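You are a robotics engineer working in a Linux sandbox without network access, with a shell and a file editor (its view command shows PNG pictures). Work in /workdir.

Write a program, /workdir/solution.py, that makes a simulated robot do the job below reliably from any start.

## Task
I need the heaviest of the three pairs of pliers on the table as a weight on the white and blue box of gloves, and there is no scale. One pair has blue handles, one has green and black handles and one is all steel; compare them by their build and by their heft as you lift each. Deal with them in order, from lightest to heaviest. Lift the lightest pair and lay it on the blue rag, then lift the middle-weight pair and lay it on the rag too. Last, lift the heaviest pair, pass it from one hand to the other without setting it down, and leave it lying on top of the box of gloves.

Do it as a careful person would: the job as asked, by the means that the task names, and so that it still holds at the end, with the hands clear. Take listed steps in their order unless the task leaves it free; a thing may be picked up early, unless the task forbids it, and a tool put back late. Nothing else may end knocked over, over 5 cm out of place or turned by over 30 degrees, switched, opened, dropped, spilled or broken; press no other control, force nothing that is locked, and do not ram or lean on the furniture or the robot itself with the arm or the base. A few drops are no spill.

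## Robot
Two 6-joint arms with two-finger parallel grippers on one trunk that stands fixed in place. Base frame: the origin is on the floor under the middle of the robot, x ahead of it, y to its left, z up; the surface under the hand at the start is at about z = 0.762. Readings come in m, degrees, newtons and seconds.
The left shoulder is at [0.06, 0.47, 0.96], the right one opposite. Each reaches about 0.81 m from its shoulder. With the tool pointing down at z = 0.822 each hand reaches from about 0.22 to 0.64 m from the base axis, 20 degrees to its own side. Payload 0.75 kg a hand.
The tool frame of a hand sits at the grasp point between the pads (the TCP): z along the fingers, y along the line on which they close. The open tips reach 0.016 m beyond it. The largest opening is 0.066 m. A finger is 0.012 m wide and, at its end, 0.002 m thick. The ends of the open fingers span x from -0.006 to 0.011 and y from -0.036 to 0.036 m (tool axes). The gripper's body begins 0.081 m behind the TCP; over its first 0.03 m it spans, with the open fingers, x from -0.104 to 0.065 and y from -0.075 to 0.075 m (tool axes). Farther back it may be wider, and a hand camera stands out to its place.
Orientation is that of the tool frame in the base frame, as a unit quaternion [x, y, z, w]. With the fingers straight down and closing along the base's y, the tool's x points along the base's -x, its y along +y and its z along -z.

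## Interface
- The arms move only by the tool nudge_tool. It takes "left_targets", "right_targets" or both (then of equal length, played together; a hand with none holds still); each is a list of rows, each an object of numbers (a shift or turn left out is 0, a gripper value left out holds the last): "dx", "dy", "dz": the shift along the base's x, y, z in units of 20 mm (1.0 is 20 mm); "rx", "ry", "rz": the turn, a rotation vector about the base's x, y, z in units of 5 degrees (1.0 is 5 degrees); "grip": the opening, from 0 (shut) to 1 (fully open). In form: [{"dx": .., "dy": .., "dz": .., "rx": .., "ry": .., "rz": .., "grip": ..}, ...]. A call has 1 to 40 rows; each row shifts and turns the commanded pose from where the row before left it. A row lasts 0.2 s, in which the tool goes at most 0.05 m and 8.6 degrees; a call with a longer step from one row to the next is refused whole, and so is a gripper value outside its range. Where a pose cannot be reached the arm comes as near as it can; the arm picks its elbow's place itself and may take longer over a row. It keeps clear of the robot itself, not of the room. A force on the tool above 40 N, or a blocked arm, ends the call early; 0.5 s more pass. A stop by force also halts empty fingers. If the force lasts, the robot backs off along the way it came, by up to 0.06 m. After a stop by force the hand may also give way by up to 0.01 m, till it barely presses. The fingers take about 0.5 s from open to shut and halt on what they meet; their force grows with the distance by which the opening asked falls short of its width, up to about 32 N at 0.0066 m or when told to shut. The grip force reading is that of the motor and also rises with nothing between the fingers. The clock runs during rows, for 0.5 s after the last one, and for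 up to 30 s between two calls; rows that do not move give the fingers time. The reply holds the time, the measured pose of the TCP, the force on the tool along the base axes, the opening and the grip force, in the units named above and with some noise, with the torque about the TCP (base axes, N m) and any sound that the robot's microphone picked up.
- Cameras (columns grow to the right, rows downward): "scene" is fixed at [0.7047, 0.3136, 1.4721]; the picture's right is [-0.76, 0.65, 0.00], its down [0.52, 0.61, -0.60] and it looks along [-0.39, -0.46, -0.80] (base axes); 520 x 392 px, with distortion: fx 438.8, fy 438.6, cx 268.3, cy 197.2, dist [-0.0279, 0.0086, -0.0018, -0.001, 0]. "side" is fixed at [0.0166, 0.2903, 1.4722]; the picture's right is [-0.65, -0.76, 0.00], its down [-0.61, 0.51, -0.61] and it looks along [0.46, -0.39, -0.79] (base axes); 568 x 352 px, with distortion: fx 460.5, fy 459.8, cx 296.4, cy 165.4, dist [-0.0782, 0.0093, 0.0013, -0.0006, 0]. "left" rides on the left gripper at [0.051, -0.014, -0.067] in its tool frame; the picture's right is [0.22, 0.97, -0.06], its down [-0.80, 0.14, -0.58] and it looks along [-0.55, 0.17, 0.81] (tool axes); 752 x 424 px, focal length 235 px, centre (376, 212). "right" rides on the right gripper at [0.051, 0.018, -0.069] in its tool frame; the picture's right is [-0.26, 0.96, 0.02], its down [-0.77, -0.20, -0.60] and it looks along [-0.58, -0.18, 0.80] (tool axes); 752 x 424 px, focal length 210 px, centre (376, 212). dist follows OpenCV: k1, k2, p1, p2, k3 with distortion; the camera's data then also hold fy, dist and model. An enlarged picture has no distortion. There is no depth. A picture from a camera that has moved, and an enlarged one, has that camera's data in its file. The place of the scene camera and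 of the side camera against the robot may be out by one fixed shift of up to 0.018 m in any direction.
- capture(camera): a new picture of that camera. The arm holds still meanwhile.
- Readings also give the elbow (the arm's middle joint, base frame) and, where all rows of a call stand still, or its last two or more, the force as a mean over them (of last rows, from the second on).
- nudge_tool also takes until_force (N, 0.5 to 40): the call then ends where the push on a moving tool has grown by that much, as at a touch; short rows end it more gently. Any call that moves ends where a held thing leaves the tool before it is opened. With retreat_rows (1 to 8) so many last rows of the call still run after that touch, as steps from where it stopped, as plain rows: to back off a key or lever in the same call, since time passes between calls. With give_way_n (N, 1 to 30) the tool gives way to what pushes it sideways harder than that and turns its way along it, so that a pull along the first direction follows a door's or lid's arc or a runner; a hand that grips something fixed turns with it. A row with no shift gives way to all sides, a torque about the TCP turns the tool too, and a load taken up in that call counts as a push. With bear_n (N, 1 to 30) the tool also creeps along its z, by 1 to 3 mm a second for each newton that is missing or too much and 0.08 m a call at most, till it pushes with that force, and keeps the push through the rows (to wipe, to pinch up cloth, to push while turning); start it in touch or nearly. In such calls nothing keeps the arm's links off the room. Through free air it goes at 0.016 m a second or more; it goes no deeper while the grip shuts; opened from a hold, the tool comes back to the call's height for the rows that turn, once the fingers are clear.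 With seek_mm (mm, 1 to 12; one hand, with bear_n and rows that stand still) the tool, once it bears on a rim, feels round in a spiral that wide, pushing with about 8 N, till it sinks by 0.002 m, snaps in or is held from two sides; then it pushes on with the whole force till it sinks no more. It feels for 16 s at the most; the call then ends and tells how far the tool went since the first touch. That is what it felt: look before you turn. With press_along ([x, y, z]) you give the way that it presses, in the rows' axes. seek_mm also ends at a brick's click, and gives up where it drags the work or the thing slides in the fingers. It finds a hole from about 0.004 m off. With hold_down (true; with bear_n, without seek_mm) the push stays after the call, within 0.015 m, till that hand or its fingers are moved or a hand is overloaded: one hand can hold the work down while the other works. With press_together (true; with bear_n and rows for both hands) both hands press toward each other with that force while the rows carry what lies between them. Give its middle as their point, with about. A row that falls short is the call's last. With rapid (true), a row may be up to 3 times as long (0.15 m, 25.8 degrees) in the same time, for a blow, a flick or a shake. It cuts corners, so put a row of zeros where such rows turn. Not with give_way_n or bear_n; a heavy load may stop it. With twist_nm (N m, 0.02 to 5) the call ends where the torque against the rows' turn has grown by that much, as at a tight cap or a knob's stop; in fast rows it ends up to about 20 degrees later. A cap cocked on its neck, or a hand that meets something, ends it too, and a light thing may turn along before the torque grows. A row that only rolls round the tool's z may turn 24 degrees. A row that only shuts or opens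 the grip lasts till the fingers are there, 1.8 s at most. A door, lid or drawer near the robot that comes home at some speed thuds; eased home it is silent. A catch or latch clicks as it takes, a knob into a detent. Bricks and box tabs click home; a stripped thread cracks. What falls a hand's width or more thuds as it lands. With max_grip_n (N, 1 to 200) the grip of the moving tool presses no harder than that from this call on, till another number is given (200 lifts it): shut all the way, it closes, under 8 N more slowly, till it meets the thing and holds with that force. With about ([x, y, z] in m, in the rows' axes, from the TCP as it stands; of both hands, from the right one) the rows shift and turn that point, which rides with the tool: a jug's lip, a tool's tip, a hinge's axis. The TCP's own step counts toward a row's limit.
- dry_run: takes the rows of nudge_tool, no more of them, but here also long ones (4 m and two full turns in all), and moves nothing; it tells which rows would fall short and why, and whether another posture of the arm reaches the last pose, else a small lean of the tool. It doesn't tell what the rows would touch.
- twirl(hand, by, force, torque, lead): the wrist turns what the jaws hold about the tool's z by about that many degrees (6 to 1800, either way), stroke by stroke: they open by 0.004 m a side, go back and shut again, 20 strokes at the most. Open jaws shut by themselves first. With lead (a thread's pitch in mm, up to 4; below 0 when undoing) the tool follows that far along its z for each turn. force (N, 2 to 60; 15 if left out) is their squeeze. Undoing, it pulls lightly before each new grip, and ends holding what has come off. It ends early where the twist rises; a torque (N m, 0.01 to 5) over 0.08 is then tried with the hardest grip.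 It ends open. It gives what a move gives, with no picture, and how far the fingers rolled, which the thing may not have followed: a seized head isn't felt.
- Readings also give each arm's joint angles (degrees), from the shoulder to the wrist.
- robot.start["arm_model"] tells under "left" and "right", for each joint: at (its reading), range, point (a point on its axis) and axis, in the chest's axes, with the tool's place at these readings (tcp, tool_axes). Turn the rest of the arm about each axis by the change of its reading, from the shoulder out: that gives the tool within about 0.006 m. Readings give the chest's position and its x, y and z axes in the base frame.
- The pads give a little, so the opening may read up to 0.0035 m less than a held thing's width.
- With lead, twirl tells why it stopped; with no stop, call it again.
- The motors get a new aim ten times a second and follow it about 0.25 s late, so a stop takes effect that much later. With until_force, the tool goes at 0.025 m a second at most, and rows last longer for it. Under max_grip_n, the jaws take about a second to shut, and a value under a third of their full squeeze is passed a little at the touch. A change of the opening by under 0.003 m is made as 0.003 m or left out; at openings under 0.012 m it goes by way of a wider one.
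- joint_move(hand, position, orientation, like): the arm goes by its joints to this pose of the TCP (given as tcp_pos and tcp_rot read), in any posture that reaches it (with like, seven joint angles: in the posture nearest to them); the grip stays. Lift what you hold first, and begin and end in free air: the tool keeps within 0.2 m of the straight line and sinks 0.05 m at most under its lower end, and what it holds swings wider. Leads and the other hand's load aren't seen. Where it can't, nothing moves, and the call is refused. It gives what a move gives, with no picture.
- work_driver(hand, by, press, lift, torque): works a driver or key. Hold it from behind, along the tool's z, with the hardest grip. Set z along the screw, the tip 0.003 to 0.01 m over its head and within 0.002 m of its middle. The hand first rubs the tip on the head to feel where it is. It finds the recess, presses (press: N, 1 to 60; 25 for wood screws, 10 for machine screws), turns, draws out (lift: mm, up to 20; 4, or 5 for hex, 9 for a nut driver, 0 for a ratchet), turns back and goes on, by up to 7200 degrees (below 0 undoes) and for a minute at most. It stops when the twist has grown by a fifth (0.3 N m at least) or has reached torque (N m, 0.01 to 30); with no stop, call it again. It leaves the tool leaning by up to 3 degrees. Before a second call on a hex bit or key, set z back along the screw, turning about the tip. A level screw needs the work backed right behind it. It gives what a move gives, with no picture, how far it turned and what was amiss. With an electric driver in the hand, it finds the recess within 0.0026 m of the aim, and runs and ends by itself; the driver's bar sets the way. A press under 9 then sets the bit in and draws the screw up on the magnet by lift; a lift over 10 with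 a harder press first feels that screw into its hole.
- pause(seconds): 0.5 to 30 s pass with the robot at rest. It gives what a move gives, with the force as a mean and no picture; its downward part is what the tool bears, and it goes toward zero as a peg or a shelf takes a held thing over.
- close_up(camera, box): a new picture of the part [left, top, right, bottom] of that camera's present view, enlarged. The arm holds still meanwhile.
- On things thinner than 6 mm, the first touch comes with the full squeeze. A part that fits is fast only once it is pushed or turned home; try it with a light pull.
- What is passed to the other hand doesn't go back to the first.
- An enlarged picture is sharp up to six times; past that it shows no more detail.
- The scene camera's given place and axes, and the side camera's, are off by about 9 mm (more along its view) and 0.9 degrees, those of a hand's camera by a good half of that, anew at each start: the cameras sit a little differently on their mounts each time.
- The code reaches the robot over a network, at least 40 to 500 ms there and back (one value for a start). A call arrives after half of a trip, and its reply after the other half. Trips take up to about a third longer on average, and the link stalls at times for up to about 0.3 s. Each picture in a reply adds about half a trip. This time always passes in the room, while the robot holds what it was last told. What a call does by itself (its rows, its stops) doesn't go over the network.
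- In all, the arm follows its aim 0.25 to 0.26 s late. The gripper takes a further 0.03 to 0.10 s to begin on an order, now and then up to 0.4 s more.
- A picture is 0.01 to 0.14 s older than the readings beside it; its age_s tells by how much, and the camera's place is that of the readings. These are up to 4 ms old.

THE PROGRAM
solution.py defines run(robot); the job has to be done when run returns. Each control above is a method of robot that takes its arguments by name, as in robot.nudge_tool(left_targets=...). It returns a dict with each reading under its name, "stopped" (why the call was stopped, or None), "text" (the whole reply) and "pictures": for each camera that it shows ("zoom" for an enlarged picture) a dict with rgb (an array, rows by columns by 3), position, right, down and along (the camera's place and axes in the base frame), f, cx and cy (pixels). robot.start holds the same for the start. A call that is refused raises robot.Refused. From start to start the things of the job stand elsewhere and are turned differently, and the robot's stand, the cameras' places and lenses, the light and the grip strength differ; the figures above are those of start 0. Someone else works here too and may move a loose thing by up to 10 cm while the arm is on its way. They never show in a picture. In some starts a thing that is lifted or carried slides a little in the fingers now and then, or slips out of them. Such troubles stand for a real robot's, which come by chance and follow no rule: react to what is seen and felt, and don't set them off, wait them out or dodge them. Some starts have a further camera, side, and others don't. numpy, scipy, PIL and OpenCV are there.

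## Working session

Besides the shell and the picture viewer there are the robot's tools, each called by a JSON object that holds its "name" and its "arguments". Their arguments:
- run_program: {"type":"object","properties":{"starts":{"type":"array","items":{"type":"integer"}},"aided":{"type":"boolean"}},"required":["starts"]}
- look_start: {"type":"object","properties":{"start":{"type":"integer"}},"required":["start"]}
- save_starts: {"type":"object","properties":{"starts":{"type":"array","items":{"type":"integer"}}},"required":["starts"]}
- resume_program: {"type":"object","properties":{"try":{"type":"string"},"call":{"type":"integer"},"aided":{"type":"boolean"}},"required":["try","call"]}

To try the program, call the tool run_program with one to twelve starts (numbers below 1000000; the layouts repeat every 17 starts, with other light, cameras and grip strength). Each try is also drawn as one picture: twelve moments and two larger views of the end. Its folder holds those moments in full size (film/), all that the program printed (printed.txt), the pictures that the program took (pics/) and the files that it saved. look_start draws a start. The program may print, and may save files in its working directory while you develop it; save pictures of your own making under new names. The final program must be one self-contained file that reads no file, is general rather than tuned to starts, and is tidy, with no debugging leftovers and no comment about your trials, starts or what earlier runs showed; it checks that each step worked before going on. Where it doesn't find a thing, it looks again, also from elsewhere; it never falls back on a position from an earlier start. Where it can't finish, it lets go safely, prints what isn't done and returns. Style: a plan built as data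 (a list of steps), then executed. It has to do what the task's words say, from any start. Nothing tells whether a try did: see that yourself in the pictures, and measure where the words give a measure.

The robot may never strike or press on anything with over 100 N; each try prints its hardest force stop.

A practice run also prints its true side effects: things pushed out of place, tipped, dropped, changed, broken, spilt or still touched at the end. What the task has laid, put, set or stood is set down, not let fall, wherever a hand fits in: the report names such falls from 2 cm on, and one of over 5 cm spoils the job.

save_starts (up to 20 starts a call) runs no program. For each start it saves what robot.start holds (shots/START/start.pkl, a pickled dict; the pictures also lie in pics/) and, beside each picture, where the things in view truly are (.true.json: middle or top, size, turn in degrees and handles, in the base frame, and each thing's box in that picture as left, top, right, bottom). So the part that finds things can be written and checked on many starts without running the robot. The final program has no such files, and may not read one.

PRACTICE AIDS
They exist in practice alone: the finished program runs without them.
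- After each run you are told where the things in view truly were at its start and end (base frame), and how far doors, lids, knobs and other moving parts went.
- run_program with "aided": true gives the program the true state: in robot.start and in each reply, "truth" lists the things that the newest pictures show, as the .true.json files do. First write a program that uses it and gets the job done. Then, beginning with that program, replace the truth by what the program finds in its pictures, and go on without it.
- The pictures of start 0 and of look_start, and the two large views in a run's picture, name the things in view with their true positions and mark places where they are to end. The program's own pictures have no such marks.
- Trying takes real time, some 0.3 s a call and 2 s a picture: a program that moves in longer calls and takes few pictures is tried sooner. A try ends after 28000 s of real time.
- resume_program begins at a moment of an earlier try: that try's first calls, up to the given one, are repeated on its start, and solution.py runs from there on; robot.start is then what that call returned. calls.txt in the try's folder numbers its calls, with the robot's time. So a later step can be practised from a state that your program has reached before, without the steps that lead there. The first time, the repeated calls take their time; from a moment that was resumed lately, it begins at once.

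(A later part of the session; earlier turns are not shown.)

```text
truly, at the start (base frame, m): small blue pliers middle [0.422, 0.063, 0.769], turned -110.0 degrees; blue rag middle [0.402, 0.216, 0.768], its own corners [[0.313, 0.288, 0.768], [0.33, 0.132, 0.768], [0.486, 0.146, 0.771], [0.47, 0.302, 0.769]], 100% lying open; green handled pliers middle [0.309, 0.05, 0.77], turned 45.0 degrees; multitool pliers middle [0.589, -0.005, 0.773], turned 105.0 degrees; box of nitrile gloves middle [0.361, -0.13, 0.798], turned 35.0 degrees; cleaner spray trigger middle [0.592, 0.323, 0.946], turned to -0.0 degrees (shut 0.0, open 20.0); green handled pliers handle middle [0.307, 0.065, 0.77], turned to 0.0 degrees (shut 0.0, open 32.0); small blue pliers handle middle [0.429, 0.051, 0.769], turned to 0.0 degrees (shut 0.0, open 32.0); cleaner spray middle [0.607, 0.296, 0.878], turned -59.0 degrees; multitool handle middle [0.631, 0.029, 0.773], turned to 0.0 degrees (shut 42.0, open 0.0); folded used tissue middle [0.402, -0.323, 0.77], its own corners [[0.396, -0.29, 0.768], [0.393, -0.291, 0.768], [0.393, -0.291, 0.768], [0.396, -0.291, 0.769]], 29% lying open; medium flat screwdriver bit middle [0.482, -0.278, 0.77], turned 134.0 degrees; large cross screwdriver bit middle [0.489, -0.303, 0.77], turned -176.0 degrees; jar lid middle [0.738, 0.038, 0.86], turned -117.0 degrees; bit extension middle [0.503, -0.304, 0.772], turned -88.0 degrees; oil bottle cap middle [0.785, 0.178, 0.862], turned -125.0 degrees
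truly, at the end (base frame, m): small blue pliers middle [0.422, 0.063, 0.769], turned -110.0 degrees; blue rag middle [0.402, 0.216, 0.768], its own corners [[0.313, 0.288, 0.768], [0.33, 0.132, 0.768], [0.486, 0.146, 0.771], [0.47, 0.302, 0.769]], 100% lying open; green handled pliers middle [0.309, 0.05, 0.77], turned 45.0 degrees; multitool pliers middle [0.589, -0.005, 0.773], turned 105.0 degrees; box of nitrile gloves middle [0.361, -0.13, 0.798], turned 35.0 degrees; greasy tissue shred middle [0.302, -0.479, 0.77], turned -130.0 degrees; greasy tissue wad middle [0.335, -0.502, 0.77]; greasy tissue shred middle [0.361, -0.459, 0.77], turned -173.0 degrees; sandpaper strip middle [0.349, -0.481, 0.767], turned -138.0 degrees; sandpaper strip middle [0.313, -0.509, 0.767], turned -126.0 degrees; red screwdriver middle [0.368, -0.532, 0.774], turned -179.0 degrees; greasy tissue shred middle [0.376, -0.49, 0.771], turned -172.0 degrees; aluminium work tray middle [0.39, -0.442, 0.778], turned -90.0 degrees; greasy tissue shred middle [0.398, -0.446, 0.769], turned 163.0 degrees; sandpaper strip middle [0.306, -0.546, 0.768], turned -54.0 degrees; sandpaper strip middle [0.394, -0.479, 0.767], turned -159.0 degrees
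truly, parts that move: cleaner spray trigger turns from 0 (shut) to 20 (open) degrees: -0 at the start, -0 to -0 on the way, -0 at the end; green handled pliers handle turns from 0 (shut) to 32 (open) degrees: 0 at the start, 0 to 0 on the way, 0 at the end; small blue pliers handle turns from 0 (shut) to 32 (open) degrees: 0 at the start, 0 to 0 on the way, 0 at the end; multitool handle turns from 42 (shut) to 0 (open) degrees: 0 at the start, 0 to 0 on the way, 0 at the end; black reel crank turns from 0 (shut) to 360 (open) degrees: 0 at the start, 0 to 0 on the way, 0 at the end; black reel bail turns from 0 (shut) to 100 (open) degrees: 0 at the start, 0 to 0 on the way, 0 at the end; black reel drag knob turns from 0 (shut) to 270 (open) degrees: 90 at the start, 90 to 90 on the way, 90 at the end; black reel spool turns from 0 (shut) to 360 (open) degrees: -0 at the start, -0 to -0 on the way, -0 at the end

start 27: the program ran to its end; ended at 85 s after 44 calls; force stops 0; side effects: none; picture: runs/008_start27/film.png
truly, at the start (base frame, m): small blue pliers middle [0.423, -0.232, 0.763], turned -27.0 degrees; blue rag middle [0.433, -0.113, 0.762], its own corners [[0.352, -0.031, 0.762], [0.352, -0.189, 0.762], [0.509, -0.191, 0.765], [0.509, -0.034, 0.763]], 100% lying open; green handled pliers middle [0.347, -0.278, 0.764], turned -95.0 degrees; multitool pliers middle [0.593, -0.257, 0.767], turned 75.0 degrees; box of nitrile gloves middle [0.471, -0.393, 0.792], turned 178.0 degrees; small blue pliers handle middle [0.435, -0.226, 0.763], turned to 0.0 degrees (shut 0.0, open 32.0); green handled pliers handle middle [0.357, -0.288, 0.764], turned to 0.0 degrees (shut 0.0, open 32.0); folded used tissue middle [0.377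, -0.649, 0.763], its own corners [[0.374, -0.615, 0.761], [0.372, -0.616, 0.762], [0.371, -0.616, 0.762], [0.374, -0.616, 0.763]], 29% lying open; medium flat screwdriver bit middle [0.461, -0.612, 0.764], turned 128.0 degrees; large cross screwdriver bit middle [0.465, -0.638, 0.764], turned 178.0 degrees; bit extension middle [0.479, -0.64, 0.766], turned -94.0 degrees; open reel housing middle [0.425, -0.711, 0.77], turned -122.0 degrees; sandpaper sheet middle [0.547, -0.614, 0.759], its own corners [[0.551, -0.557, 0.759], [0.49, -0.613, 0.759], [0.542, -0.671, 0.759], [0.603, -0.616, 0.759]], 100% lying open; black reel crank middle [0.604, -0.518, 0.771], turned to 0.0 degrees (shut 0.0, open 360.0); aluminium work tray middle [0.353, -0.766, 0.771], turned -96.0 degrees; black reel middle [0.661, -0.524, 0.808], turned 50.0 degrees
truly, at the end (base frame, m): small blue pliers middle [0.423, -0.232, 0.763], turned -27.0 degrees; blue rag middle [0.433, -0.113, 0.762], its own corners [[0.352, -0.031, 0.762], [0.352, -0.189, 0.762], [0.509, -0.191, 0.765], [0.509, -0.034, 0.763]], 100% lying open; green handled pliers middle [0.347, -0.278, 0.764], turned -95.0 degrees; multitool pliers middle [0.593, -0.257, 0.767], turned 75.0 degrees; box of nitrile gloves middle [0.471, -0.393, 0.792], turned 178.0 degrees; green handled pliers handle middle [0.357, -0.288, 0.764], turned to 0.0 degrees (shut 0.0, open 32.0); folded used tissue middle [0.377, -0.649, 0.763], its own corners [[0.374, -0.615, 0.761], [0.372, -0.616, 0.762], [0.371, -0.616, 0.762], [0.374, -0.616, 0.763]], 29% lying open; medium flat screwdriver bit middle [0.461, -0.612, 0.764], turned 128.0 degrees; large cross screwdriver bit middle [0.465, -0.638, 0.764], turned 178.0 degrees; small blue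 pliers handle middle [0.435, -0.226, 0.763], turned to 0.0 degrees (shut 0.0, open 32.0); bit extension middle [0.479, -0.64, 0.766], turned -94.0 degrees; open reel housing middle [0.425, -0.711, 0.77], turned -122.0 degrees; sandpaper sheet middle [0.547, -0.614, 0.759], its own corners [[0.551, -0.557, 0.759], [0.49, -0.613, 0.759], [0.542, -0.671, 0.759], [0.603, -0.616, 0.759]], 100% lying open; black reel crank middle [0.604, -0.518, 0.771], turned to 0.0 degrees (shut 0.0, open 360.0); aluminium work tray middle [0.353, -0.766, 0.771], turned -96.0 degrees; greasy tissue shred middle [0.36, -0.77, 0.763], turned 157.0 degrees
truly, parts that move: small blue pliers handle turns from 0 (shut) to 32 (open) degrees: 0 at the start, 0 to 0 on the way, 0 at the end; green handled pliers handle turns from 0 (shut) to 32 (open) degrees: 0 at the start, 0 to 0 on the way, 0 at the end; black reel crank turns from 0 (shut) to 360 (open) degrees: 0 at the start, 0 to 0 on the way, 0 at the end; cleaner spray trigger turns from 0 (shut) to 20 (open) degrees: -0 at the start, -0 to -0 on the way, -0 at the end; multitool handle turns from 42 (shut) to 0 (open) degrees: 0 at the start, 0 to 0 on the way, 0 at the end; black reel bail turns from 0 (shut) to 100 (open) degrees: 0 at the start, 0 to 0 on the way, 0 at the end; black reel drag knob turns from 0 (shut) to 270 (open) degrees: 90 at the start, 90 to 90 on the way, 90 at the end; black reel rotor turns from 0 (shut) to 360 (open) degrees: 0 at the start, 0 to 0 on the way, 0 at the end

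start 28: the program ran to its end; ended at 84 s after 44 calls; force stops 0; side effects: none; picture: runs/008_start28/film.png
truly, at the start (base frame, m): small blue pliers middle [0.415, 0.0, 0.768], turned 78.0 degrees; blue rag middle [0.44, 0.199, 0.768], its own corners [[0.357, 0.278, 0.768], [0.362, 0.121, 0.768], [0.519, 0.123, 0.771], [0.514, 0.28, 0.768]], 100% lying open; green handled pliers middle [0.464, 0.035, 0.769], turned 82.0 degrees; multitool pliers middle [0.575, 0.044, 0.773], turned 108.0 degrees; box of nitrile gloves middle [0.426, -0.155, 0.798], turned 165.0 degrees; small blue pliers handle middle [0.407, 0.011, 0.769], turned to 0.0 degrees (shut 0.0, open 32.0); green handled pliers handle middle [0.454, 0.045, 0.769], turned to 0.0 degrees (shut 0.0, open 32.0); folded used tissue middle [0.402, -0.338, 0.769], its own corners [[0.398, -0.305, 0.767], [0.395, -0.305, 0.767], [0.395, -0.306, 0.768], [0.398, -0.306, 0.768]], 29% lying open; medium flat screwdriver bit middle [0.485, -0.299, 0.77], turned 130.0 degrees; large cross screwdriver bit middle [0.49, -0.324, 0.77], turned -180.0 degrees; bit extension middle [0.504, -0.326, 0.771], turned -92.0 degrees; open reel housing middle [0.452, -0.399, 0.775], turned -120.0 degrees; sandpaper sheet middle [0.57, -0.298, 0.765], its own corners [[0.573, -0.241, 0.765], [0.513, -0.299, 0.765], [0.567, -0.355, 0.765], [0.627, -0.298, 0.765]], 100% lying open; multitool handle middle [0.614, 0.081, 0.773], turned to 0.0 degrees (shut 42.0, open 0.0); cover screw middle [0.41, -0.448, 0.768], turned 161.0 degrees; aluminium work tray middle [0.381, -0.456, 0.777], turned -94.0 degrees
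truly, at the end (base frame, m): small blue pliers middle [0.415, 0.0, 0.768], turned 78.0 degrees; blue rag middle [0.44, 0.199, 0.768], its own corners [[0.357, 0.278, 0.768], [0.362, 0.121, 0.768], [0.519, 0.123, 0.771], [0.514, 0.28, 0.768]], 100% lying open; green handled pliers middle [0.464, 0.035, 0.769], turned 82.0 degrees; multitool pliers middle [0.575, 0.044, 0.773], turned 108.0 degrees; box of nitrile gloves middle [0.426, -0.155, 0.798], turned 165.0 degrees; greasy tissue shred middle [0.29, -0.486, 0.77], turned -134.0 degrees; greasy tissue shred middle [0.351, -0.471, 0.77], turned -177.0 degrees; greasy tissue wad middle [0.322, -0.511, 0.77]; sandpaper strip middle [0.338, -0.492, 0.767], turned -142.0 degrees; aluminium work tray middle [0.381, -0.456, 0.777], turned -94.0 degrees; greasy tissue shred middle [0.364, -0.503, 0.77], turned -176.0 degrees; sandpaper strip middle [0.3, -0.517, 0.767], turned -130.0 degrees; greasy tissue shred middle [0.389, -0.46, 0.768], turned 159.0 degrees; red screwdriver middle [0.352, -0.544, 0.773], turned 177.0 degrees; cover screw middle [0.4, -0.453, 0.768], turned -165.0 degrees; sandpaper strip middle [0.383, -0.493, 0.767], turned -163.0 degrees
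truly, parts that move: small blue pliers handle turns from 0 (shut) to 32 (open) degrees: 0 at the start, 0 to 0 on the way, 0 at the end; green handled pliers handle turns from 0 (shut) to 32 (open) degrees: 0 at the start, 0 to 0 on the way, 0 at the end; multitool handle turns from 42 (shut) to 0 (open) degrees: 0 at the start, 0 to 0 on the way, 0 at the end; cleaner spray trigger turns from 0 (shut) to 20 (open) degrees: -0 at the start, -0 to -0 on the way, -0 at the end; black reel crank turns from 0 (shut) to 360 (open) degrees: 0 at the start, 0 to 0 on the way, 0 at the end; black reel bail turns from 0 (shut) to 100 (open) degrees: 0 at the start, 0 to 0 on the way, 0 at the end

start 29: the program ran to its end; ended at 89 s after 42 calls; force stops 0; side effects: none; picture: runs/008_start29/film.png
truly, at the start (base frame, m): small blue pliers middle [0.469, -0.038, 0.76], turned 0.0 degrees; blue rag middle [0.44, 0.158, 0.759], its own corners [[0.354, 0.233, 0.759], [0.365, 0.076, 0.759], [0.522, 0.085, 0.762], [0.511, 0.241, 0.76]], 100% lying open; green handled pliers middle [0.47, -0.003, 0.761], turned 9.0 degrees; multitool pliers middle [0.606, 0.056, 0.764], turned 152.0 degrees; box of nitrile gloves middle [0.436, -0.194, 0.789], turned 149.0 degrees; small blue pliers handle middle [0.477, -0.027, 0.76], turned to 0.0 degrees (shut 0.0, open 32.0); medium flat screwdriver bit middle [0.503, -0.339, 0.761], turned 132.0 degrees; folded used tissue middle [0.422, -0.381, 0.76], its own corners [[0.417, -0.348, 0.758], [0.414, -0.348, 0.759], [0.414, -0.349, 0.759], [0.417, -0.349, 0.76]], 29% lying open; large cross screwdriver bit middle [0.509, -0.364, 0.761], turned -178.0 degrees; green handled pliers handle middle [0.478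, 0.01, 0.761], turned to 0.0 degrees (shut 0.0, open 32.0); bit extension middle [0.523, -0.365, 0.763], turned -90.0 degrees; sandpaper sheet middle [0.588, -0.335, 0.756], its own corners [[0.589, -0.278, 0.756], [0.531, -0.337, 0.756], [0.587, -0.392, 0.756], [0.645, -0.332, 0.756]], 100% lying open; open reel housing middle [0.474, -0.44, 0.767], turned -118.0 degrees; black reel crank middle [0.69, -0.215, 0.768], turned to 0.0 degrees (shut 0.0, open 360.0); cleaner spray trigger middle [0.652, 0.258, 0.936], turned to -0.0 degrees (shut 0.0, open 20.0); aluminium work tray middle [0.406, -0.499, 0.768], turned -92.0 degrees
truly, at the end (base frame, m): small blue pliers middle [0.469, -0.038, 0.76], turned 0.0 degrees; blue rag middle [0.44, 0.158, 0.759], its own corners [[0.354, 0.233, 0.759], [0.365, 0.076, 0.759], [0.522, 0.085, 0.762], [0.511, 0.241, 0.76]], 100% lying open; green handled pliers middle [0.47, -0.003, 0.761], turned 9.0 degrees; multitool pliers middle [0.606, 0.056, 0.764], turned 152.0 degrees; box of nitrile gloves middle [0.436, -0.194, 0.789], turned 149.0 degrees; greasy tissue shred middle [0.316, -0.533, 0.761], turned -132.0 degrees; greasy tissue shred middle [0.376, -0.515, 0.761], turned -175.0 degrees; aluminium work tray middle [0.406, -0.499, 0.768], turned -92.0 degrees; sandpaper strip middle [0.363, -0.537, 0.758], turned -140.0 degrees; greasy tissue wad middle [0.348, -0.557, 0.761]; greasy tissue shred middle [0.413, -0.503, 0.76], turned 161.0 degrees; sandpaper strip middle [0.327, -0.564, 0.758], turned -128.0 degrees; greasy tissue shred middle [0.39, -0.547, 0.761], turned -174.0 degrees; folded used tissue middle [0.422, -0.381, 0.76], its own corners [[0.417, -0.348, 0.758], [0.414, -0.348, 0.759], [0.414, -0.349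, 0.759], [0.417, -0.349, 0.76]], 29% lying open; red screwdriver middle [0.38, -0.588, 0.764], turned 179.0 degrees; sandpaper strip middle [0.408, -0.537, 0.758], turned -161.0 degrees
truly, parts that move: small blue pliers handle turns from 0 (shut) to 32 (open) degrees: 0 at the start, 0 to 0 on the way, 0 at the end; green handled pliers handle turns from 0 (shut) to 32 (open) degrees: 0 at the start, 0 to 0 on the way, 0 at the end; black reel crank turns from 0 (shut) to 360 (open) degrees: 0 at the start, 0 to 0 on the way, 0 at the end; cleaner spray trigger turns from 0 (shut) to 20 (open) degrees: -0 at the start, -0 to -0 on the way, -0 at the end; multitool handle turns from 42 (shut) to 0 (open) degrees: 0 at the start, 0 to 0 on the way, 0 at the end

start 30: the program ran to its end; ended at 90 s after 43 calls; force stops 0; side effects: none; picture: runs/008_start30/film.png
truly, at the start (base frame, m): small blue pliers middle [0.463, 0.265, 0.765], turned -147.0 degrees; blue rag middle [0.42, 0.381, 0.764], its own corners [[0.328, 0.45, 0.764], [0.351, 0.295, 0.764], [0.506, 0.314, 0.767], [0.485, 0.469, 0.764]], 100% lying open; green handled pliers middle [0.359, 0.225, 0.766], turned 109.0 degrees; multitool pliers middle [0.582, 0.303, 0.769], turned 37.0 degrees; box of nitrile gloves middle [0.525, 0.027, 0.794], turned 23.0 degrees; cleaner spray middle [0.599, 0.463, 0.873], turned -142.0 degrees; cleaner spray trigger middle [0.624, 0.482, 0.941], turned to -0.0 degrees (shut 0.0, open 20.0); green handled pliers handle middle [0.345, 0.23, 0.766], turned to 0.0 degrees (shut 0.0, open 32.0); small blue pliers handle middle [0.461, 0.251, 0.765], turned to 0.0 degrees (shut 0.0, open 32.0); folded used tissue middle [0.439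, -0.157, 0.765], its own corners [[0.432, -0.125, 0.763], [0.429, -0.125, 0.764], [0.429, -0.126, 0.764], [0.432, -0.125, 0.765]], 29% lying open; medium flat screwdriver bit middle [0.518, -0.11, 0.766], turned 136.0 degrees; multitool handle middle [0.629, 0.277, 0.769], turned to 0.0 degrees (shut 42.0, open 0.0); large cross screwdriver bit middle [0.525, -0.134, 0.766], turned -174.0 degrees; bit extension middle [0.54, -0.135, 0.767], turned -86.0 degrees; open reel housing middle [0.495, -0.212, 0.772], turned -114.0 degrees; jar lid middle [0.72, 0.309, 0.856], turned -130.0 degrees
truly, at the end (base frame, m): small blue pliers middle [0.463, 0.265, 0.765], turned -147.0 degrees; blue rag middle [0.42, 0.381, 0.764], its own corners [[0.328, 0.45, 0.764], [0.351, 0.295, 0.764], [0.506, 0.314, 0.767], [0.485, 0.469, 0.764]], 100% lying open; green handled pliers middle [0.359, 0.225, 0.766], turned 109.0 degrees; multitool pliers middle [0.582, 0.303, 0.769], turned 37.0 degrees; box of nitrile gloves middle [0.525, 0.027, 0.794], turned 23.0 degrees; sandpaper strip middle [0.334, -0.431, 0.763], turned -62.0 degrees; sandpaper strip middle [0.336, -0.424, 0.763], turned -57.0 degrees; sandpaper strip middle [0.325, -0.408, 0.764], turned -52.0 degrees; sandpaper strip middle [0.345, -0.426, 0.763], turned -117.0 degrees; sandpaper strip middle [0.331, -0.4, 0.764], turned -59.0 degrees; sandpaper strip middle [0.347, -0.412, 0.764], turned -161.0 degrees; sandpaper strip middle [0.351, -0.401, 0.763], turned -99.0 degrees; sandpaper strip middle [0.335, -0.388, 0.763], turned -100.0 degrees; sandpaper strip middle [0.351, -0.384, 0.764], turned -52.0 degrees; sandpaper strip middle [0.361, -0.39, 0.763], turned -162.0 degrees; red screwdriver middle [0.413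, -0.367, 0.769], turned -177.0 degrees
truly, parts that move: cleaner spray trigger turns from 0 (shut) to 20 (open) degrees: -0 at the start, -0 to -0 on the way, -0 at the end; green handled pliers handle turns from 0 (shut) to 32 (open) degrees: 0 at the start, 0 to 0 on the way, 0 at the end; small blue pliers handle turns from 0 (shut) to 32 (open) degrees: 0 at the start, 0 to 0 on the way, 0 at the end; multitool handle turns from 42 (shut) to 0 (open) degrees: 0 at the start, 0 to 0 on the way, 0 at the end; black reel crank turns from 0 (shut) to 360 (open) degrees: 0 at the start, 0 to 0 on the way, 0 at the end

start 32: the program ran to its end; ended at 74 s after 42 calls; force stops 0; side effects: none; picture: runs/008_start32/film.png
truly, at the start (base frame, m): small blue pliers middle [0.422, 0.034, 0.761], turned -95.0 degrees; blue rag middle [0.39, 0.182, 0.76], its own corners [[0.305, 0.259, 0.76], [0.314, 0.102, 0.76], [0.47, 0.108, 0.763], [0.462, 0.265, 0.76]], 100% lying open; green handled pliers middle [0.345, 0.007, 0.762], turned -42.0 degrees; multitool pliers middle [0.545, 0.062, 0.765], turned -180.0 degrees; box of nitrile gloves middle [0.436, -0.167, 0.79], turned 139.0 degrees; green handled pliers handle middle [0.359, 0.01, 0.762], turned to 0.0 degrees (shut 0.0, open 32.0); small blue pliers handle middle [0.431, 0.024, 0.761], turned to 0.0 degrees (shut 0.0, open 32.0); medium flat screwdriver bit middle [0.446, -0.315, 0.762], turned 131.0 degrees; multitool handle middle [0.522, 0.11, 0.765], turned to 0.0 degrees (shut 42.0, open 0.0); cleaner spray trigger middle [0.637, 0.283, 0.937], turned to -0.0 degrees (shut 0.0, open 20.0); folded used tissue middle [0.364, -0.356, 0.761], its own corners [[0.36,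 -0.323, 0.759], [0.357, -0.323, 0.76], [0.357, -0.324, 0.76], [0.36, -0.324, 0.761]], 29% lying open; large cross screwdriver bit middle [0.452, -0.34, 0.762], turned -178.0 degrees; cleaner spray middle [0.609, 0.269, 0.869], turned -153.0 degrees; black reel crank middle [0.595, -0.206, 0.768], turned to 0.0 degrees (shut 0.0, open 360.0); bit extension middle [0.466, -0.342, 0.763], turned -91.0 degrees; sandpaper sheet middle [0.532, -0.312, 0.757], its own corners [[0.533, -0.255, 0.757], [0.475, -0.314, 0.757], [0.53, -0.369, 0.757], [0.589, -0.31, 0.757]], 100% lying open
truly, at the end (base frame, m): small blue pliers middle [0.422, 0.034, 0.761], turned -95.0 degrees; blue rag middle [0.39, 0.182, 0.76], its own corners [[0.305, 0.259, 0.76], [0.314, 0.102, 0.76], [0.47, 0.108, 0.763], [0.462, 0.265, 0.76]], 100% lying open; green handled pliers middle [0.345, 0.007, 0.762], turned -42.0 degrees; multitool pliers middle [0.545, 0.062, 0.765], turned -180.0 degrees; box of nitrile gloves middle [0.436, -0.167, 0.79], turned 139.0 degrees; greasy tissue shred middle [0.317, -0.49, 0.762], turned -176.0 degrees; aluminium work tray middle [0.347, -0.474, 0.769], turned -93.0 degrees; greasy tissue shred middle [0.354, -0.478, 0.761], turned 160.0 degrees; sandpaper strip middle [0.304, -0.512, 0.759], turned -141.0 degrees; greasy tissue shred middle [0.33, -0.522, 0.762], turned -174.0 degrees; greasy tissue shred middle [0.257, -0.507, 0.762], turned -133.0 degrees; greasy tissue wad middle [0.289, -0.531, 0.762]; sandpaper strip middle [0.349, -0.511, 0.759], turned -162.0 degrees; spool shaft middle [0.363, -0.522, 0.761], turned -143.0 degrees; sandpaper strip middle [0.267, -0.538, 0.759], turned -129.0 degrees; red screwdriver middle [0.32, -0.563, 0.765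], turned 178.0 degrees
truly, parts that move: green handled pliers handle turns from 0 (shut) to 32 (open) degrees: 0 at the start, 0 to 0 on the way, 0 at the end; small blue pliers handle turns from 0 (shut) to 32 (open) degrees: 0 at the start, 0 to 0 on the way, 0 at the end; multitool handle turns from 42 (shut) to 0 (open) degrees: 0 at the start, 0 to 0 on the way, 0 at the end; cleaner spray trigger turns from 0 (shut) to 20 (open) degrees: -0 at the start, -0 to -0 on the way, -0 at the end; black reel crank turns from 0 (shut) to 360 (open) degrees: 0 at the start, 0 to 0 on the way, 0 at the end; gold spooled reel crank turns from 0 (shut) to 360 (open) degrees: 0 at the start, 0 to 0 on the way, 0 at the end; black reel bail turns from 0 (shut) to 100 (open) degrees: 0 at the start, 0 to 0 on the way, 0 at the end
```

```bash
cd /workdir && ls && cat build.sh && cat dev_tail.py && wc -l src/*
```

```text
an1.py
an2.py
an3.py
an4.py
an5.py
an6.py
build.sh
dev_tail.py
exp1.py
exp2.py
fingerfit.py
lib0.py
mont.py
pics
runs
shots
solution.py
src
start0
summ.py
summ2.py
t1.py
t2.py
v
#!/bin/bash
cd /workdir
if [ "$1" = final ]; then cat src/p*.py | grep -v '# DEV$' > solution.py; else cat src/p*.py dev_tail.py > solution.py; fi
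python3 -c "import runpy; runpy.run_path('solution.py')" && wc -l solution.py


_run = run
def run(robot):
    import pickle, time
    np.set_printoptions(precision=4, suppress=True, linewidth=200)
    log = []
    class Spy:
        start = robot.start
        Refused = robot.Refused
        def __getattr__(self, name):
            def call(**kw):
                try:
                    reply = getattr(robot, name)(**kw)
                except robot.Refused as e:
                    log.append((name, kw, str(e))); raise
                log.append((name, kw, reply))
                return reply
            return call
    globals()['CALLS'] = log
    out = open('dev.txt', 'w')
    import builtins
    globals()['print'] = lambda *a, **k: builtins.print(f'[{len(log)}]', *a, file=out, flush=True)
    t0 = time.time()
    try:
        _run(Spy())
    finally:
        print('real s', round(time.time() - t0), 'cpu', round(time.process_time()))
        pickle.dump((robot.start, log), open('log.pkl', 'wb'))
   87 src/p0_head.py
  203 src/p1_shapes.py
  313 src/p2_vision.py
  184 src/p3_arm.py
  144 src/p4_world.py
   68 src/p6_job.py
  999 total
```

```bash
cd /workdir && cat src/p0_head.py src/p1_shapes.py
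```

```text
"""Sorts three pairs of pliers by weight: two go on the rag, the heaviest on the box of gloves.

The job is the list PLAN at the end of this file. Above it, in this order: the looks of the
things, seeing, the arms, the choice of grasps and paths, and the steps that the plan names.
Lengths are in metres and angles in radians, except in the drawings of the things (mm).
Poses are 4 x 4 matrices in the base frame.
"""
from dataclasses import dataclass, field, replace
from itertools import product

import cv2
import numpy as np
from scipy import fft, ndimage
from scipy.optimize import least_squares
from scipy.spatial.transform import Rotation

MM = 0.001
DEG = np.pi / 180
UP = np.array([0.0, 0.0, 1.0])


class Trouble(Exception):
    """A step did not work out."""


# ---------------------------------------------------------------- poses

def shift(x=0.0, y=0.0, z=0.0):
    """A translation, or a stack of them for arrays."""
    offset = np.stack(np.broadcast_arrays(x, y, z), -1)
    pose = np.tile(np.eye(4), offset.shape[:-1] + (1, 1))
    pose[..., :3, 3] = offset
    return pose


def turn(axis, angle):
    """A rotation about "x", "y" or "z", or a stack of them for an array of angles."""
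    i, j = {"x": (1, 2), "y": (2, 0), "z": (0, 1)}[axis]
    pose = np.tile(np.eye(4), np.shape(angle) + (1, 1))
    pose[..., i, i] = pose[..., j, j] = np.cos(angle)
    pose[..., j, i] = np.sin(angle)
    pose[..., i, j] = -np.sin(angle)
    return pose


def inverse(pose):
    return np.linalg.inv(pose)


def carry(pose, points):
    """Points given in the frame of a pose (or of each of a stack), in the outer frame."""
    return points @ np.swapaxes(pose[..., :3, :3], -1, -2) + pose[..., None, :3, 3]


def nudged(pose, step):
    """The pose shifted by step[:3] and turned about its own origin by the vector step[3:]."""
    new = pose.copy()
    new[:3, 3] += step[:3]
    new[:3, :3] = Rotation.from_rotvec(step[3:]).as_matrix() @ pose[:3, :3]
    return new


def step_between(start, goal):
    """The step for which nudged(start, step) is the goal."""
    spin = Rotation.from_matrix(goal[:3, :3] @ start[:3, :3].T).as_rotvec()
    return np.r_[goal[:3, 3] - start[:3, 3], spin]


def heading(pose):
    return np.arctan2(pose[..., 1, 0], pose[..., 0, 0])


def length(vectors):
    return np.linalg.norm(vectors, axis=-1)


def unit(vectors):
    return vectors / length(vectors)[..., None]


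def ramp(value, zero, one):
    return np.clip((value - zero) / (one - zero), 0, 1)


DOWN = turn("y", np.pi)


# ---------------------------------------------------------------- what the things look like

def along(path, spacing):
    """Evenly spaced points on a polyline, and its direction at each."""
    path = np.asarray(path, float)
    legs = np.diff(path, axis=0)
    ends = np.r_[0, np.cumsum(length(legs[:, :3]))]
    count = max(1, round(ends[-1] / spacing))
    marks = (np.arange(count) + 0.5) * ends[-1] / count
    points = np.stack([np.interp(marks, ends, column) for column in path.T], -1)
    return points, unit(legs[np.searchsorted(ends, marks) - 1, :3])


def level_with(z, path):
    return np.c_[np.asarray(path, float), np.full(len(path), z)]


def circle(x, y, radius):
    angles = np.linspace(0, 2 * np.pi, 25)
    return np.c_[x + radius * np.cos(angles), y + radius * np.sin(angles)]


def rectangle(x, y):
    return [(x, y), (-x, y), (-x, -y), (x, -y), (x, y)]


class Shape:
    """A drawing of a thing: samples on its edges and colours, and balls that fill its body.

    Pliers have the pivot at the origin, the handles towards +x and the lower face at z = 0.
    "half" (+1 or -1) tells with which of their two halves a part swings.
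    """

    def __init__(self, level, thickness, spacing, hinge=(0, 0)):
        self.level = level * MM
        self.thickness = thickness * MM
        self.spacing = spacing
        self.hinge = np.array(hinge) * DEG
        self.points = np.zeros((0, 3))
        self.tangents = np.zeros((0, 3))
        self.halves = np.zeros(0)
        self.cues = np.zeros(0, str)
        self.weights = {}
        self.balls = np.zeros((0, 4))
        self.ball_halves = np.zeros(0)
        self.holds = []

    def draw(self, cue, path, half=0):
        """Adds samples. A cue is "edge", "foot" (a lower edge, drawn anticlockwise, that shows
        only from its own side), a colour, or "no " and a colour."""
        sparse = 1 if cue in ("edge", "foot") else 1.5
        points, tangents = along(path, self.spacing * sparse)
        self.points = np.r_[self.points, points * MM]
        self.tangents = np.r_[self.tangents, tangents]
        self.halves = np.r_[self.halves, np.full(len(points), half)]
        self.cues = np.r_[self.cues, np.full(len(points), cue)]

    def fill(self, path, half):
        """Adds balls along a polyline of (x, y, radius)."""
        path = np.insert(np.asarray(path, float), 2, self.thickness / MM / 2, axis=1)
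        balls = along(path, path[:, 3].mean() * 1.5)[0]
        self.balls = np.r_[self.balls, balls * MM]
        self.ball_halves = np.r_[self.ball_halves, np.full(len(balls), half)]

    @property
    def radius(self):
        return length(self.points[:, :2]).max()


@dataclass
class Hold:
    """A place to grip a pair of pliers: the fingers close across the way that it points."""
    x: float
    y: float
    way: float
    width: float
    half: int
    cost: float


def small_pliers(grip, jaw, colour, stripe=None):
    """Pliers with round handles; grip lists (x, y, radius) along one, jaw outlines one jaw."""
    grip, jaw = np.array(grip, float), np.array(jaw, float)
    radius = grip[:, 2].max()
    shape = Shape(level=radius, thickness=2 * radius, spacing=2.5, hinge=(0, 32))
    for half in (1, -1):
        def line(out, z=radius):
            return level_with(z, np.c_[grip[:, 0], half * (grip[:, 1] + out * grip[:, 2])])

        x, y, r = grip[-1]
        end = [(x, y + r), (x + r, y + r / 3), (x + r, y - r / 3), (x, y - r)]
        shape.draw("edge", line(1), half)
        shape.draw("edge", line(-1), half)
        shape.draw("edge", level_with(radius, np.multiply(end, (1, half))), half)
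        shape.draw("edge", [line(1)[0], line(-1)[0]], half)
        shape.draw("edge", level_with(radius, jaw * (1, -half)), half)
        shape.draw(colour, line(-0.15 if stripe else 0), half)
        shape.draw("no " + colour, line(2.2, 0), half)
        shape.draw("no " + colour, [(x + r + 4, half * (y - 5), 0), (x + r + 4, half * (y + 5), 0)], half)
        if stripe:
            shape.draw(stripe, line(0.72, 1.4 * radius), half)
        shape.fill(np.r_[[(4, 2, 3)], grip] * (1, half, 1), half)
        shape.fill([(jaw[0, 0], 0, 1.5), (-15, -half * 2.5, 3.5), (4, -half * 2.5, 4)], half)
    for x, cost in ((0, 3.0), (18, 0.6), (24, 0.1), (30, 0.0), (37, 0.5), (45, 1.5)):
        width = 2 * np.interp(x, np.r_[0, grip[:, 0]], np.r_[jaw[:, 1].max(), grip[:, 1] + grip[:, 2]])
        shape.holds.append(Hold(x * MM, 0, 0, width * MM, 0, cost))
    shape.weights = {"edge": 1.0, colour: 0.4, "no " + colour: -0.4, **({stripe: 0.3} if stripe else {})}
    return shape


def multitool(face):
    """The steel pliers, wide open, with one face up (+1) or the other (-1)."""
    shape = Shape(level=16, thickness=16, spacing=3, hinge=(-42, 0))
    halves = {
        1: dict(outline=[(4, 10), (7, 7), (15.5, 7.5), (28, 18), (40.5, 30), (59, 40), (77, 47), (83, 54),
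                         (80, 62.5), (71, 66), (54, 57), (38.5, 46), (24, 33.5), (13, 23), (4.5, 18), (4, 10)],
                slots=[[(24, 26), (38.5, 39.5)], [(43, 42.5), (54.5, 49)], [(58.5, 50.5), (67.5, 54)]],
                screws=[(9, 12.5), (76, 56)],
                jaw=[(-11, -4), (-23, -13), (-39.5, -22.5), (-15, -18.5), (-3, -11.5)],
                spine=[(7, 11, 7), (39, 38, 7), (58, 49, 8), (80, 57, 9)],
                holds=[(27, 27, 43, 14, 0.1), (34, 33.5, 41, 14, 0), (42, 40, 35, 15, 0.3), (52, 46, 29, 16, 1.2)]),
        -1: dict(outline=[(5, -17), (7, -23), (15.5, -26.5), (33, -39.5), (54, -54), (74, -62.5), (80, -65),
                          (88, -58.5), (88.5, -49), (84.5, -45), (71, -41), (53, -35), (34, -23), (14.5, -7.5),
                          (7, -10.5), (5, -17)],
                 slots=[[(27.5, -28), (41, -37.5)], [(44.5, -41), (56, -46.5)], [(60.5, -49), (70.5, -53)]],
                 screws=[(11, -15), (82, -53.5)],
                 jaw=[(-11, 4), (-23, 9.5), (-41.5, 15), (-20.5, 16), (-5, 11)],
                 spine=[(8, -14, 8), (42, -37.5, 8.5), (62, -48, 9), (85, -55, 9.5)],
                 holds=[(29, -28, -37, 16, 0.1), (37, -34, -35, 17, 0), (45, -39.5, -32, 17, 0.3),
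                        (55, -45, -25, 18, 1.2)])}
    for side, part in halves.items():
        half, mirror = side * face, (1, face)
        outline = np.multiply(part["outline"], mirror)[::face]
        shape.draw("edge", level_with(15, outline), half)
        shape.draw("foot", level_with(1, outline), half)
        shape.draw("edge", level_with(8, np.multiply(part["jaw"], mirror)), half)
        for slot, rim in product(part["slots"], (-1.1, 1.1)):
            shape.draw("edge", level_with(15.5, np.multiply(slot, mirror) + (0, rim)), half)
        for x, y in part["screws"]:
            shape.draw("edge", level_with(16, circle(x, y * face, 4.2)), half)
        shape.fill(np.multiply(part["spine"], (1, face, 1)), half)
        shape.fill(np.multiply([(3, -2 * side, 8), (*part["jaw"][2], 2)], (1, face, 1)), half)
        for x, y, way, width, cost in part["holds"]:
            shape.holds.append(Hold(x * MM, y * face * MM, way * face * DEG, width * MM, half, cost))
    shape.weights = {"edge": 1.0, "foot": 0.15}
    return shape


def glove_box():
    shape = Shape(level=66, thickness=66, spacing=6)
    for y in (60, 56, -35, -37):
        shape.draw("edge", level_with(66, [(-104, y), (104, y)]))
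    shape.draw("edge", level_with(66, [(-107, 56), (-107, -59), (107, -59), (107, 56)]))
    for x, y in ((104, 58), (105, -36), (84, -9), (84, -1), (10, 22)):
        shape.draw("blue", level_with(66, [(-x, y), (x, y)]))
    for side in (1, -1):
        blank = [(0, -26), (98, -26), (98, 48), (50, 48), (50, 32), (85, 32), (85, 14), (22, 14), (22, 30)]
        shape.draw("no blue", level_with(66, np.multiply(blank, (side, 1))))
        shape.draw("no dark", level_with(66, np.multiply(blank, (side, 1))))
    shape.weights = {"edge": 1.0, "blue": 0.8, "no blue": -0.8, "no dark": -0.5}
    return shape


def rag():
    shape = Shape(level=5, thickness=5, spacing=8)
    shape.draw("edge", level_with(5, rectangle(80, 80)))
    for size in (76, 70, 35):
        shape.draw("teal", level_with(5, rectangle(size, size)))
    for size in (84, 90):
        shape.draw("no teal", level_with(5, rectangle(size, size)))
    shape.weights = {"edge": 0.2, "teal": 1.0, "no teal": -1.0}
    return shape


def open_fingers():
    """The edges of the open fingers that their own camera sees, from the point between the tips."""
    shape = Shape(level=0, thickness=0, spacing=1.5)
    shape.draw("edge", [(12.3, -46.1, -33.5), (5.7, -32.9, -1.9)])
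    shape.draw("edge", [(3.1, -33, -0.5), (-4.6, -32.7, -1.3), (-20, -36.7, -45.8)])
    shape.draw("edge", [(12, 47.7, -33.5), (5.7, 34, -2.2)])
    shape.draw("edge", [(6, 32.5, -1.8), (-4.6, 32.6, -1.4), (-19.9, 36.7, -45.7)])
    for side in (1, -1):
        shape.draw("dark", np.multiply([(9, 46, -33), (1, 35, -3), (-14, 38, -40)], (1, side, 1)))
        shape.draw("no dark", np.multiply([(15, 46, -33), (10, 31, 0), (-6, 30, 0), (-20, 33, -40)], (1, side, 1)))
    shape.weights = {"edge": 1.0, "dark": 0.5, "no dark": -0.5}
    return shape


BLUE, GREEN, STEEL = "blue-handled pliers", "green-and-black pliers", "all-steel pliers"
RAG, BOX = "blue rag", "box of gloves"
PLIERS = (BLUE, GREEN, STEEL)
SHAPES = {
    BLUE: [small_pliers([(14.5, 5.8, 3.2), (22, 8, 3.6), (31, 9.5, 3.9), (42, 9.8, 3.9), (65.5, 9.2, 3.4)],
                        [(-29.5, 0), (-29, 1.5), (-18, 5), (-5, 6), (0, 6), (5, 3.5)], "navy")],
    GREEN: [small_pliers([(14.3, 7.3, 4), (22, 9, 4.4), (32, 10.5, 4.6), (43, 11, 4.6), (70.5, 10.3, 4.1)],
                         [(-32, 0), (-31.5, 1.7), (-18, 6), (-5, 7.3), (0, 7.4), (6, 4.5)], "dark", "green")],
    STEEL: [multitool(1), multitool(-1)],
    RAG: [rag()],
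    BOX: [glove_box()],
}
FINGERS = open_fingers()
```

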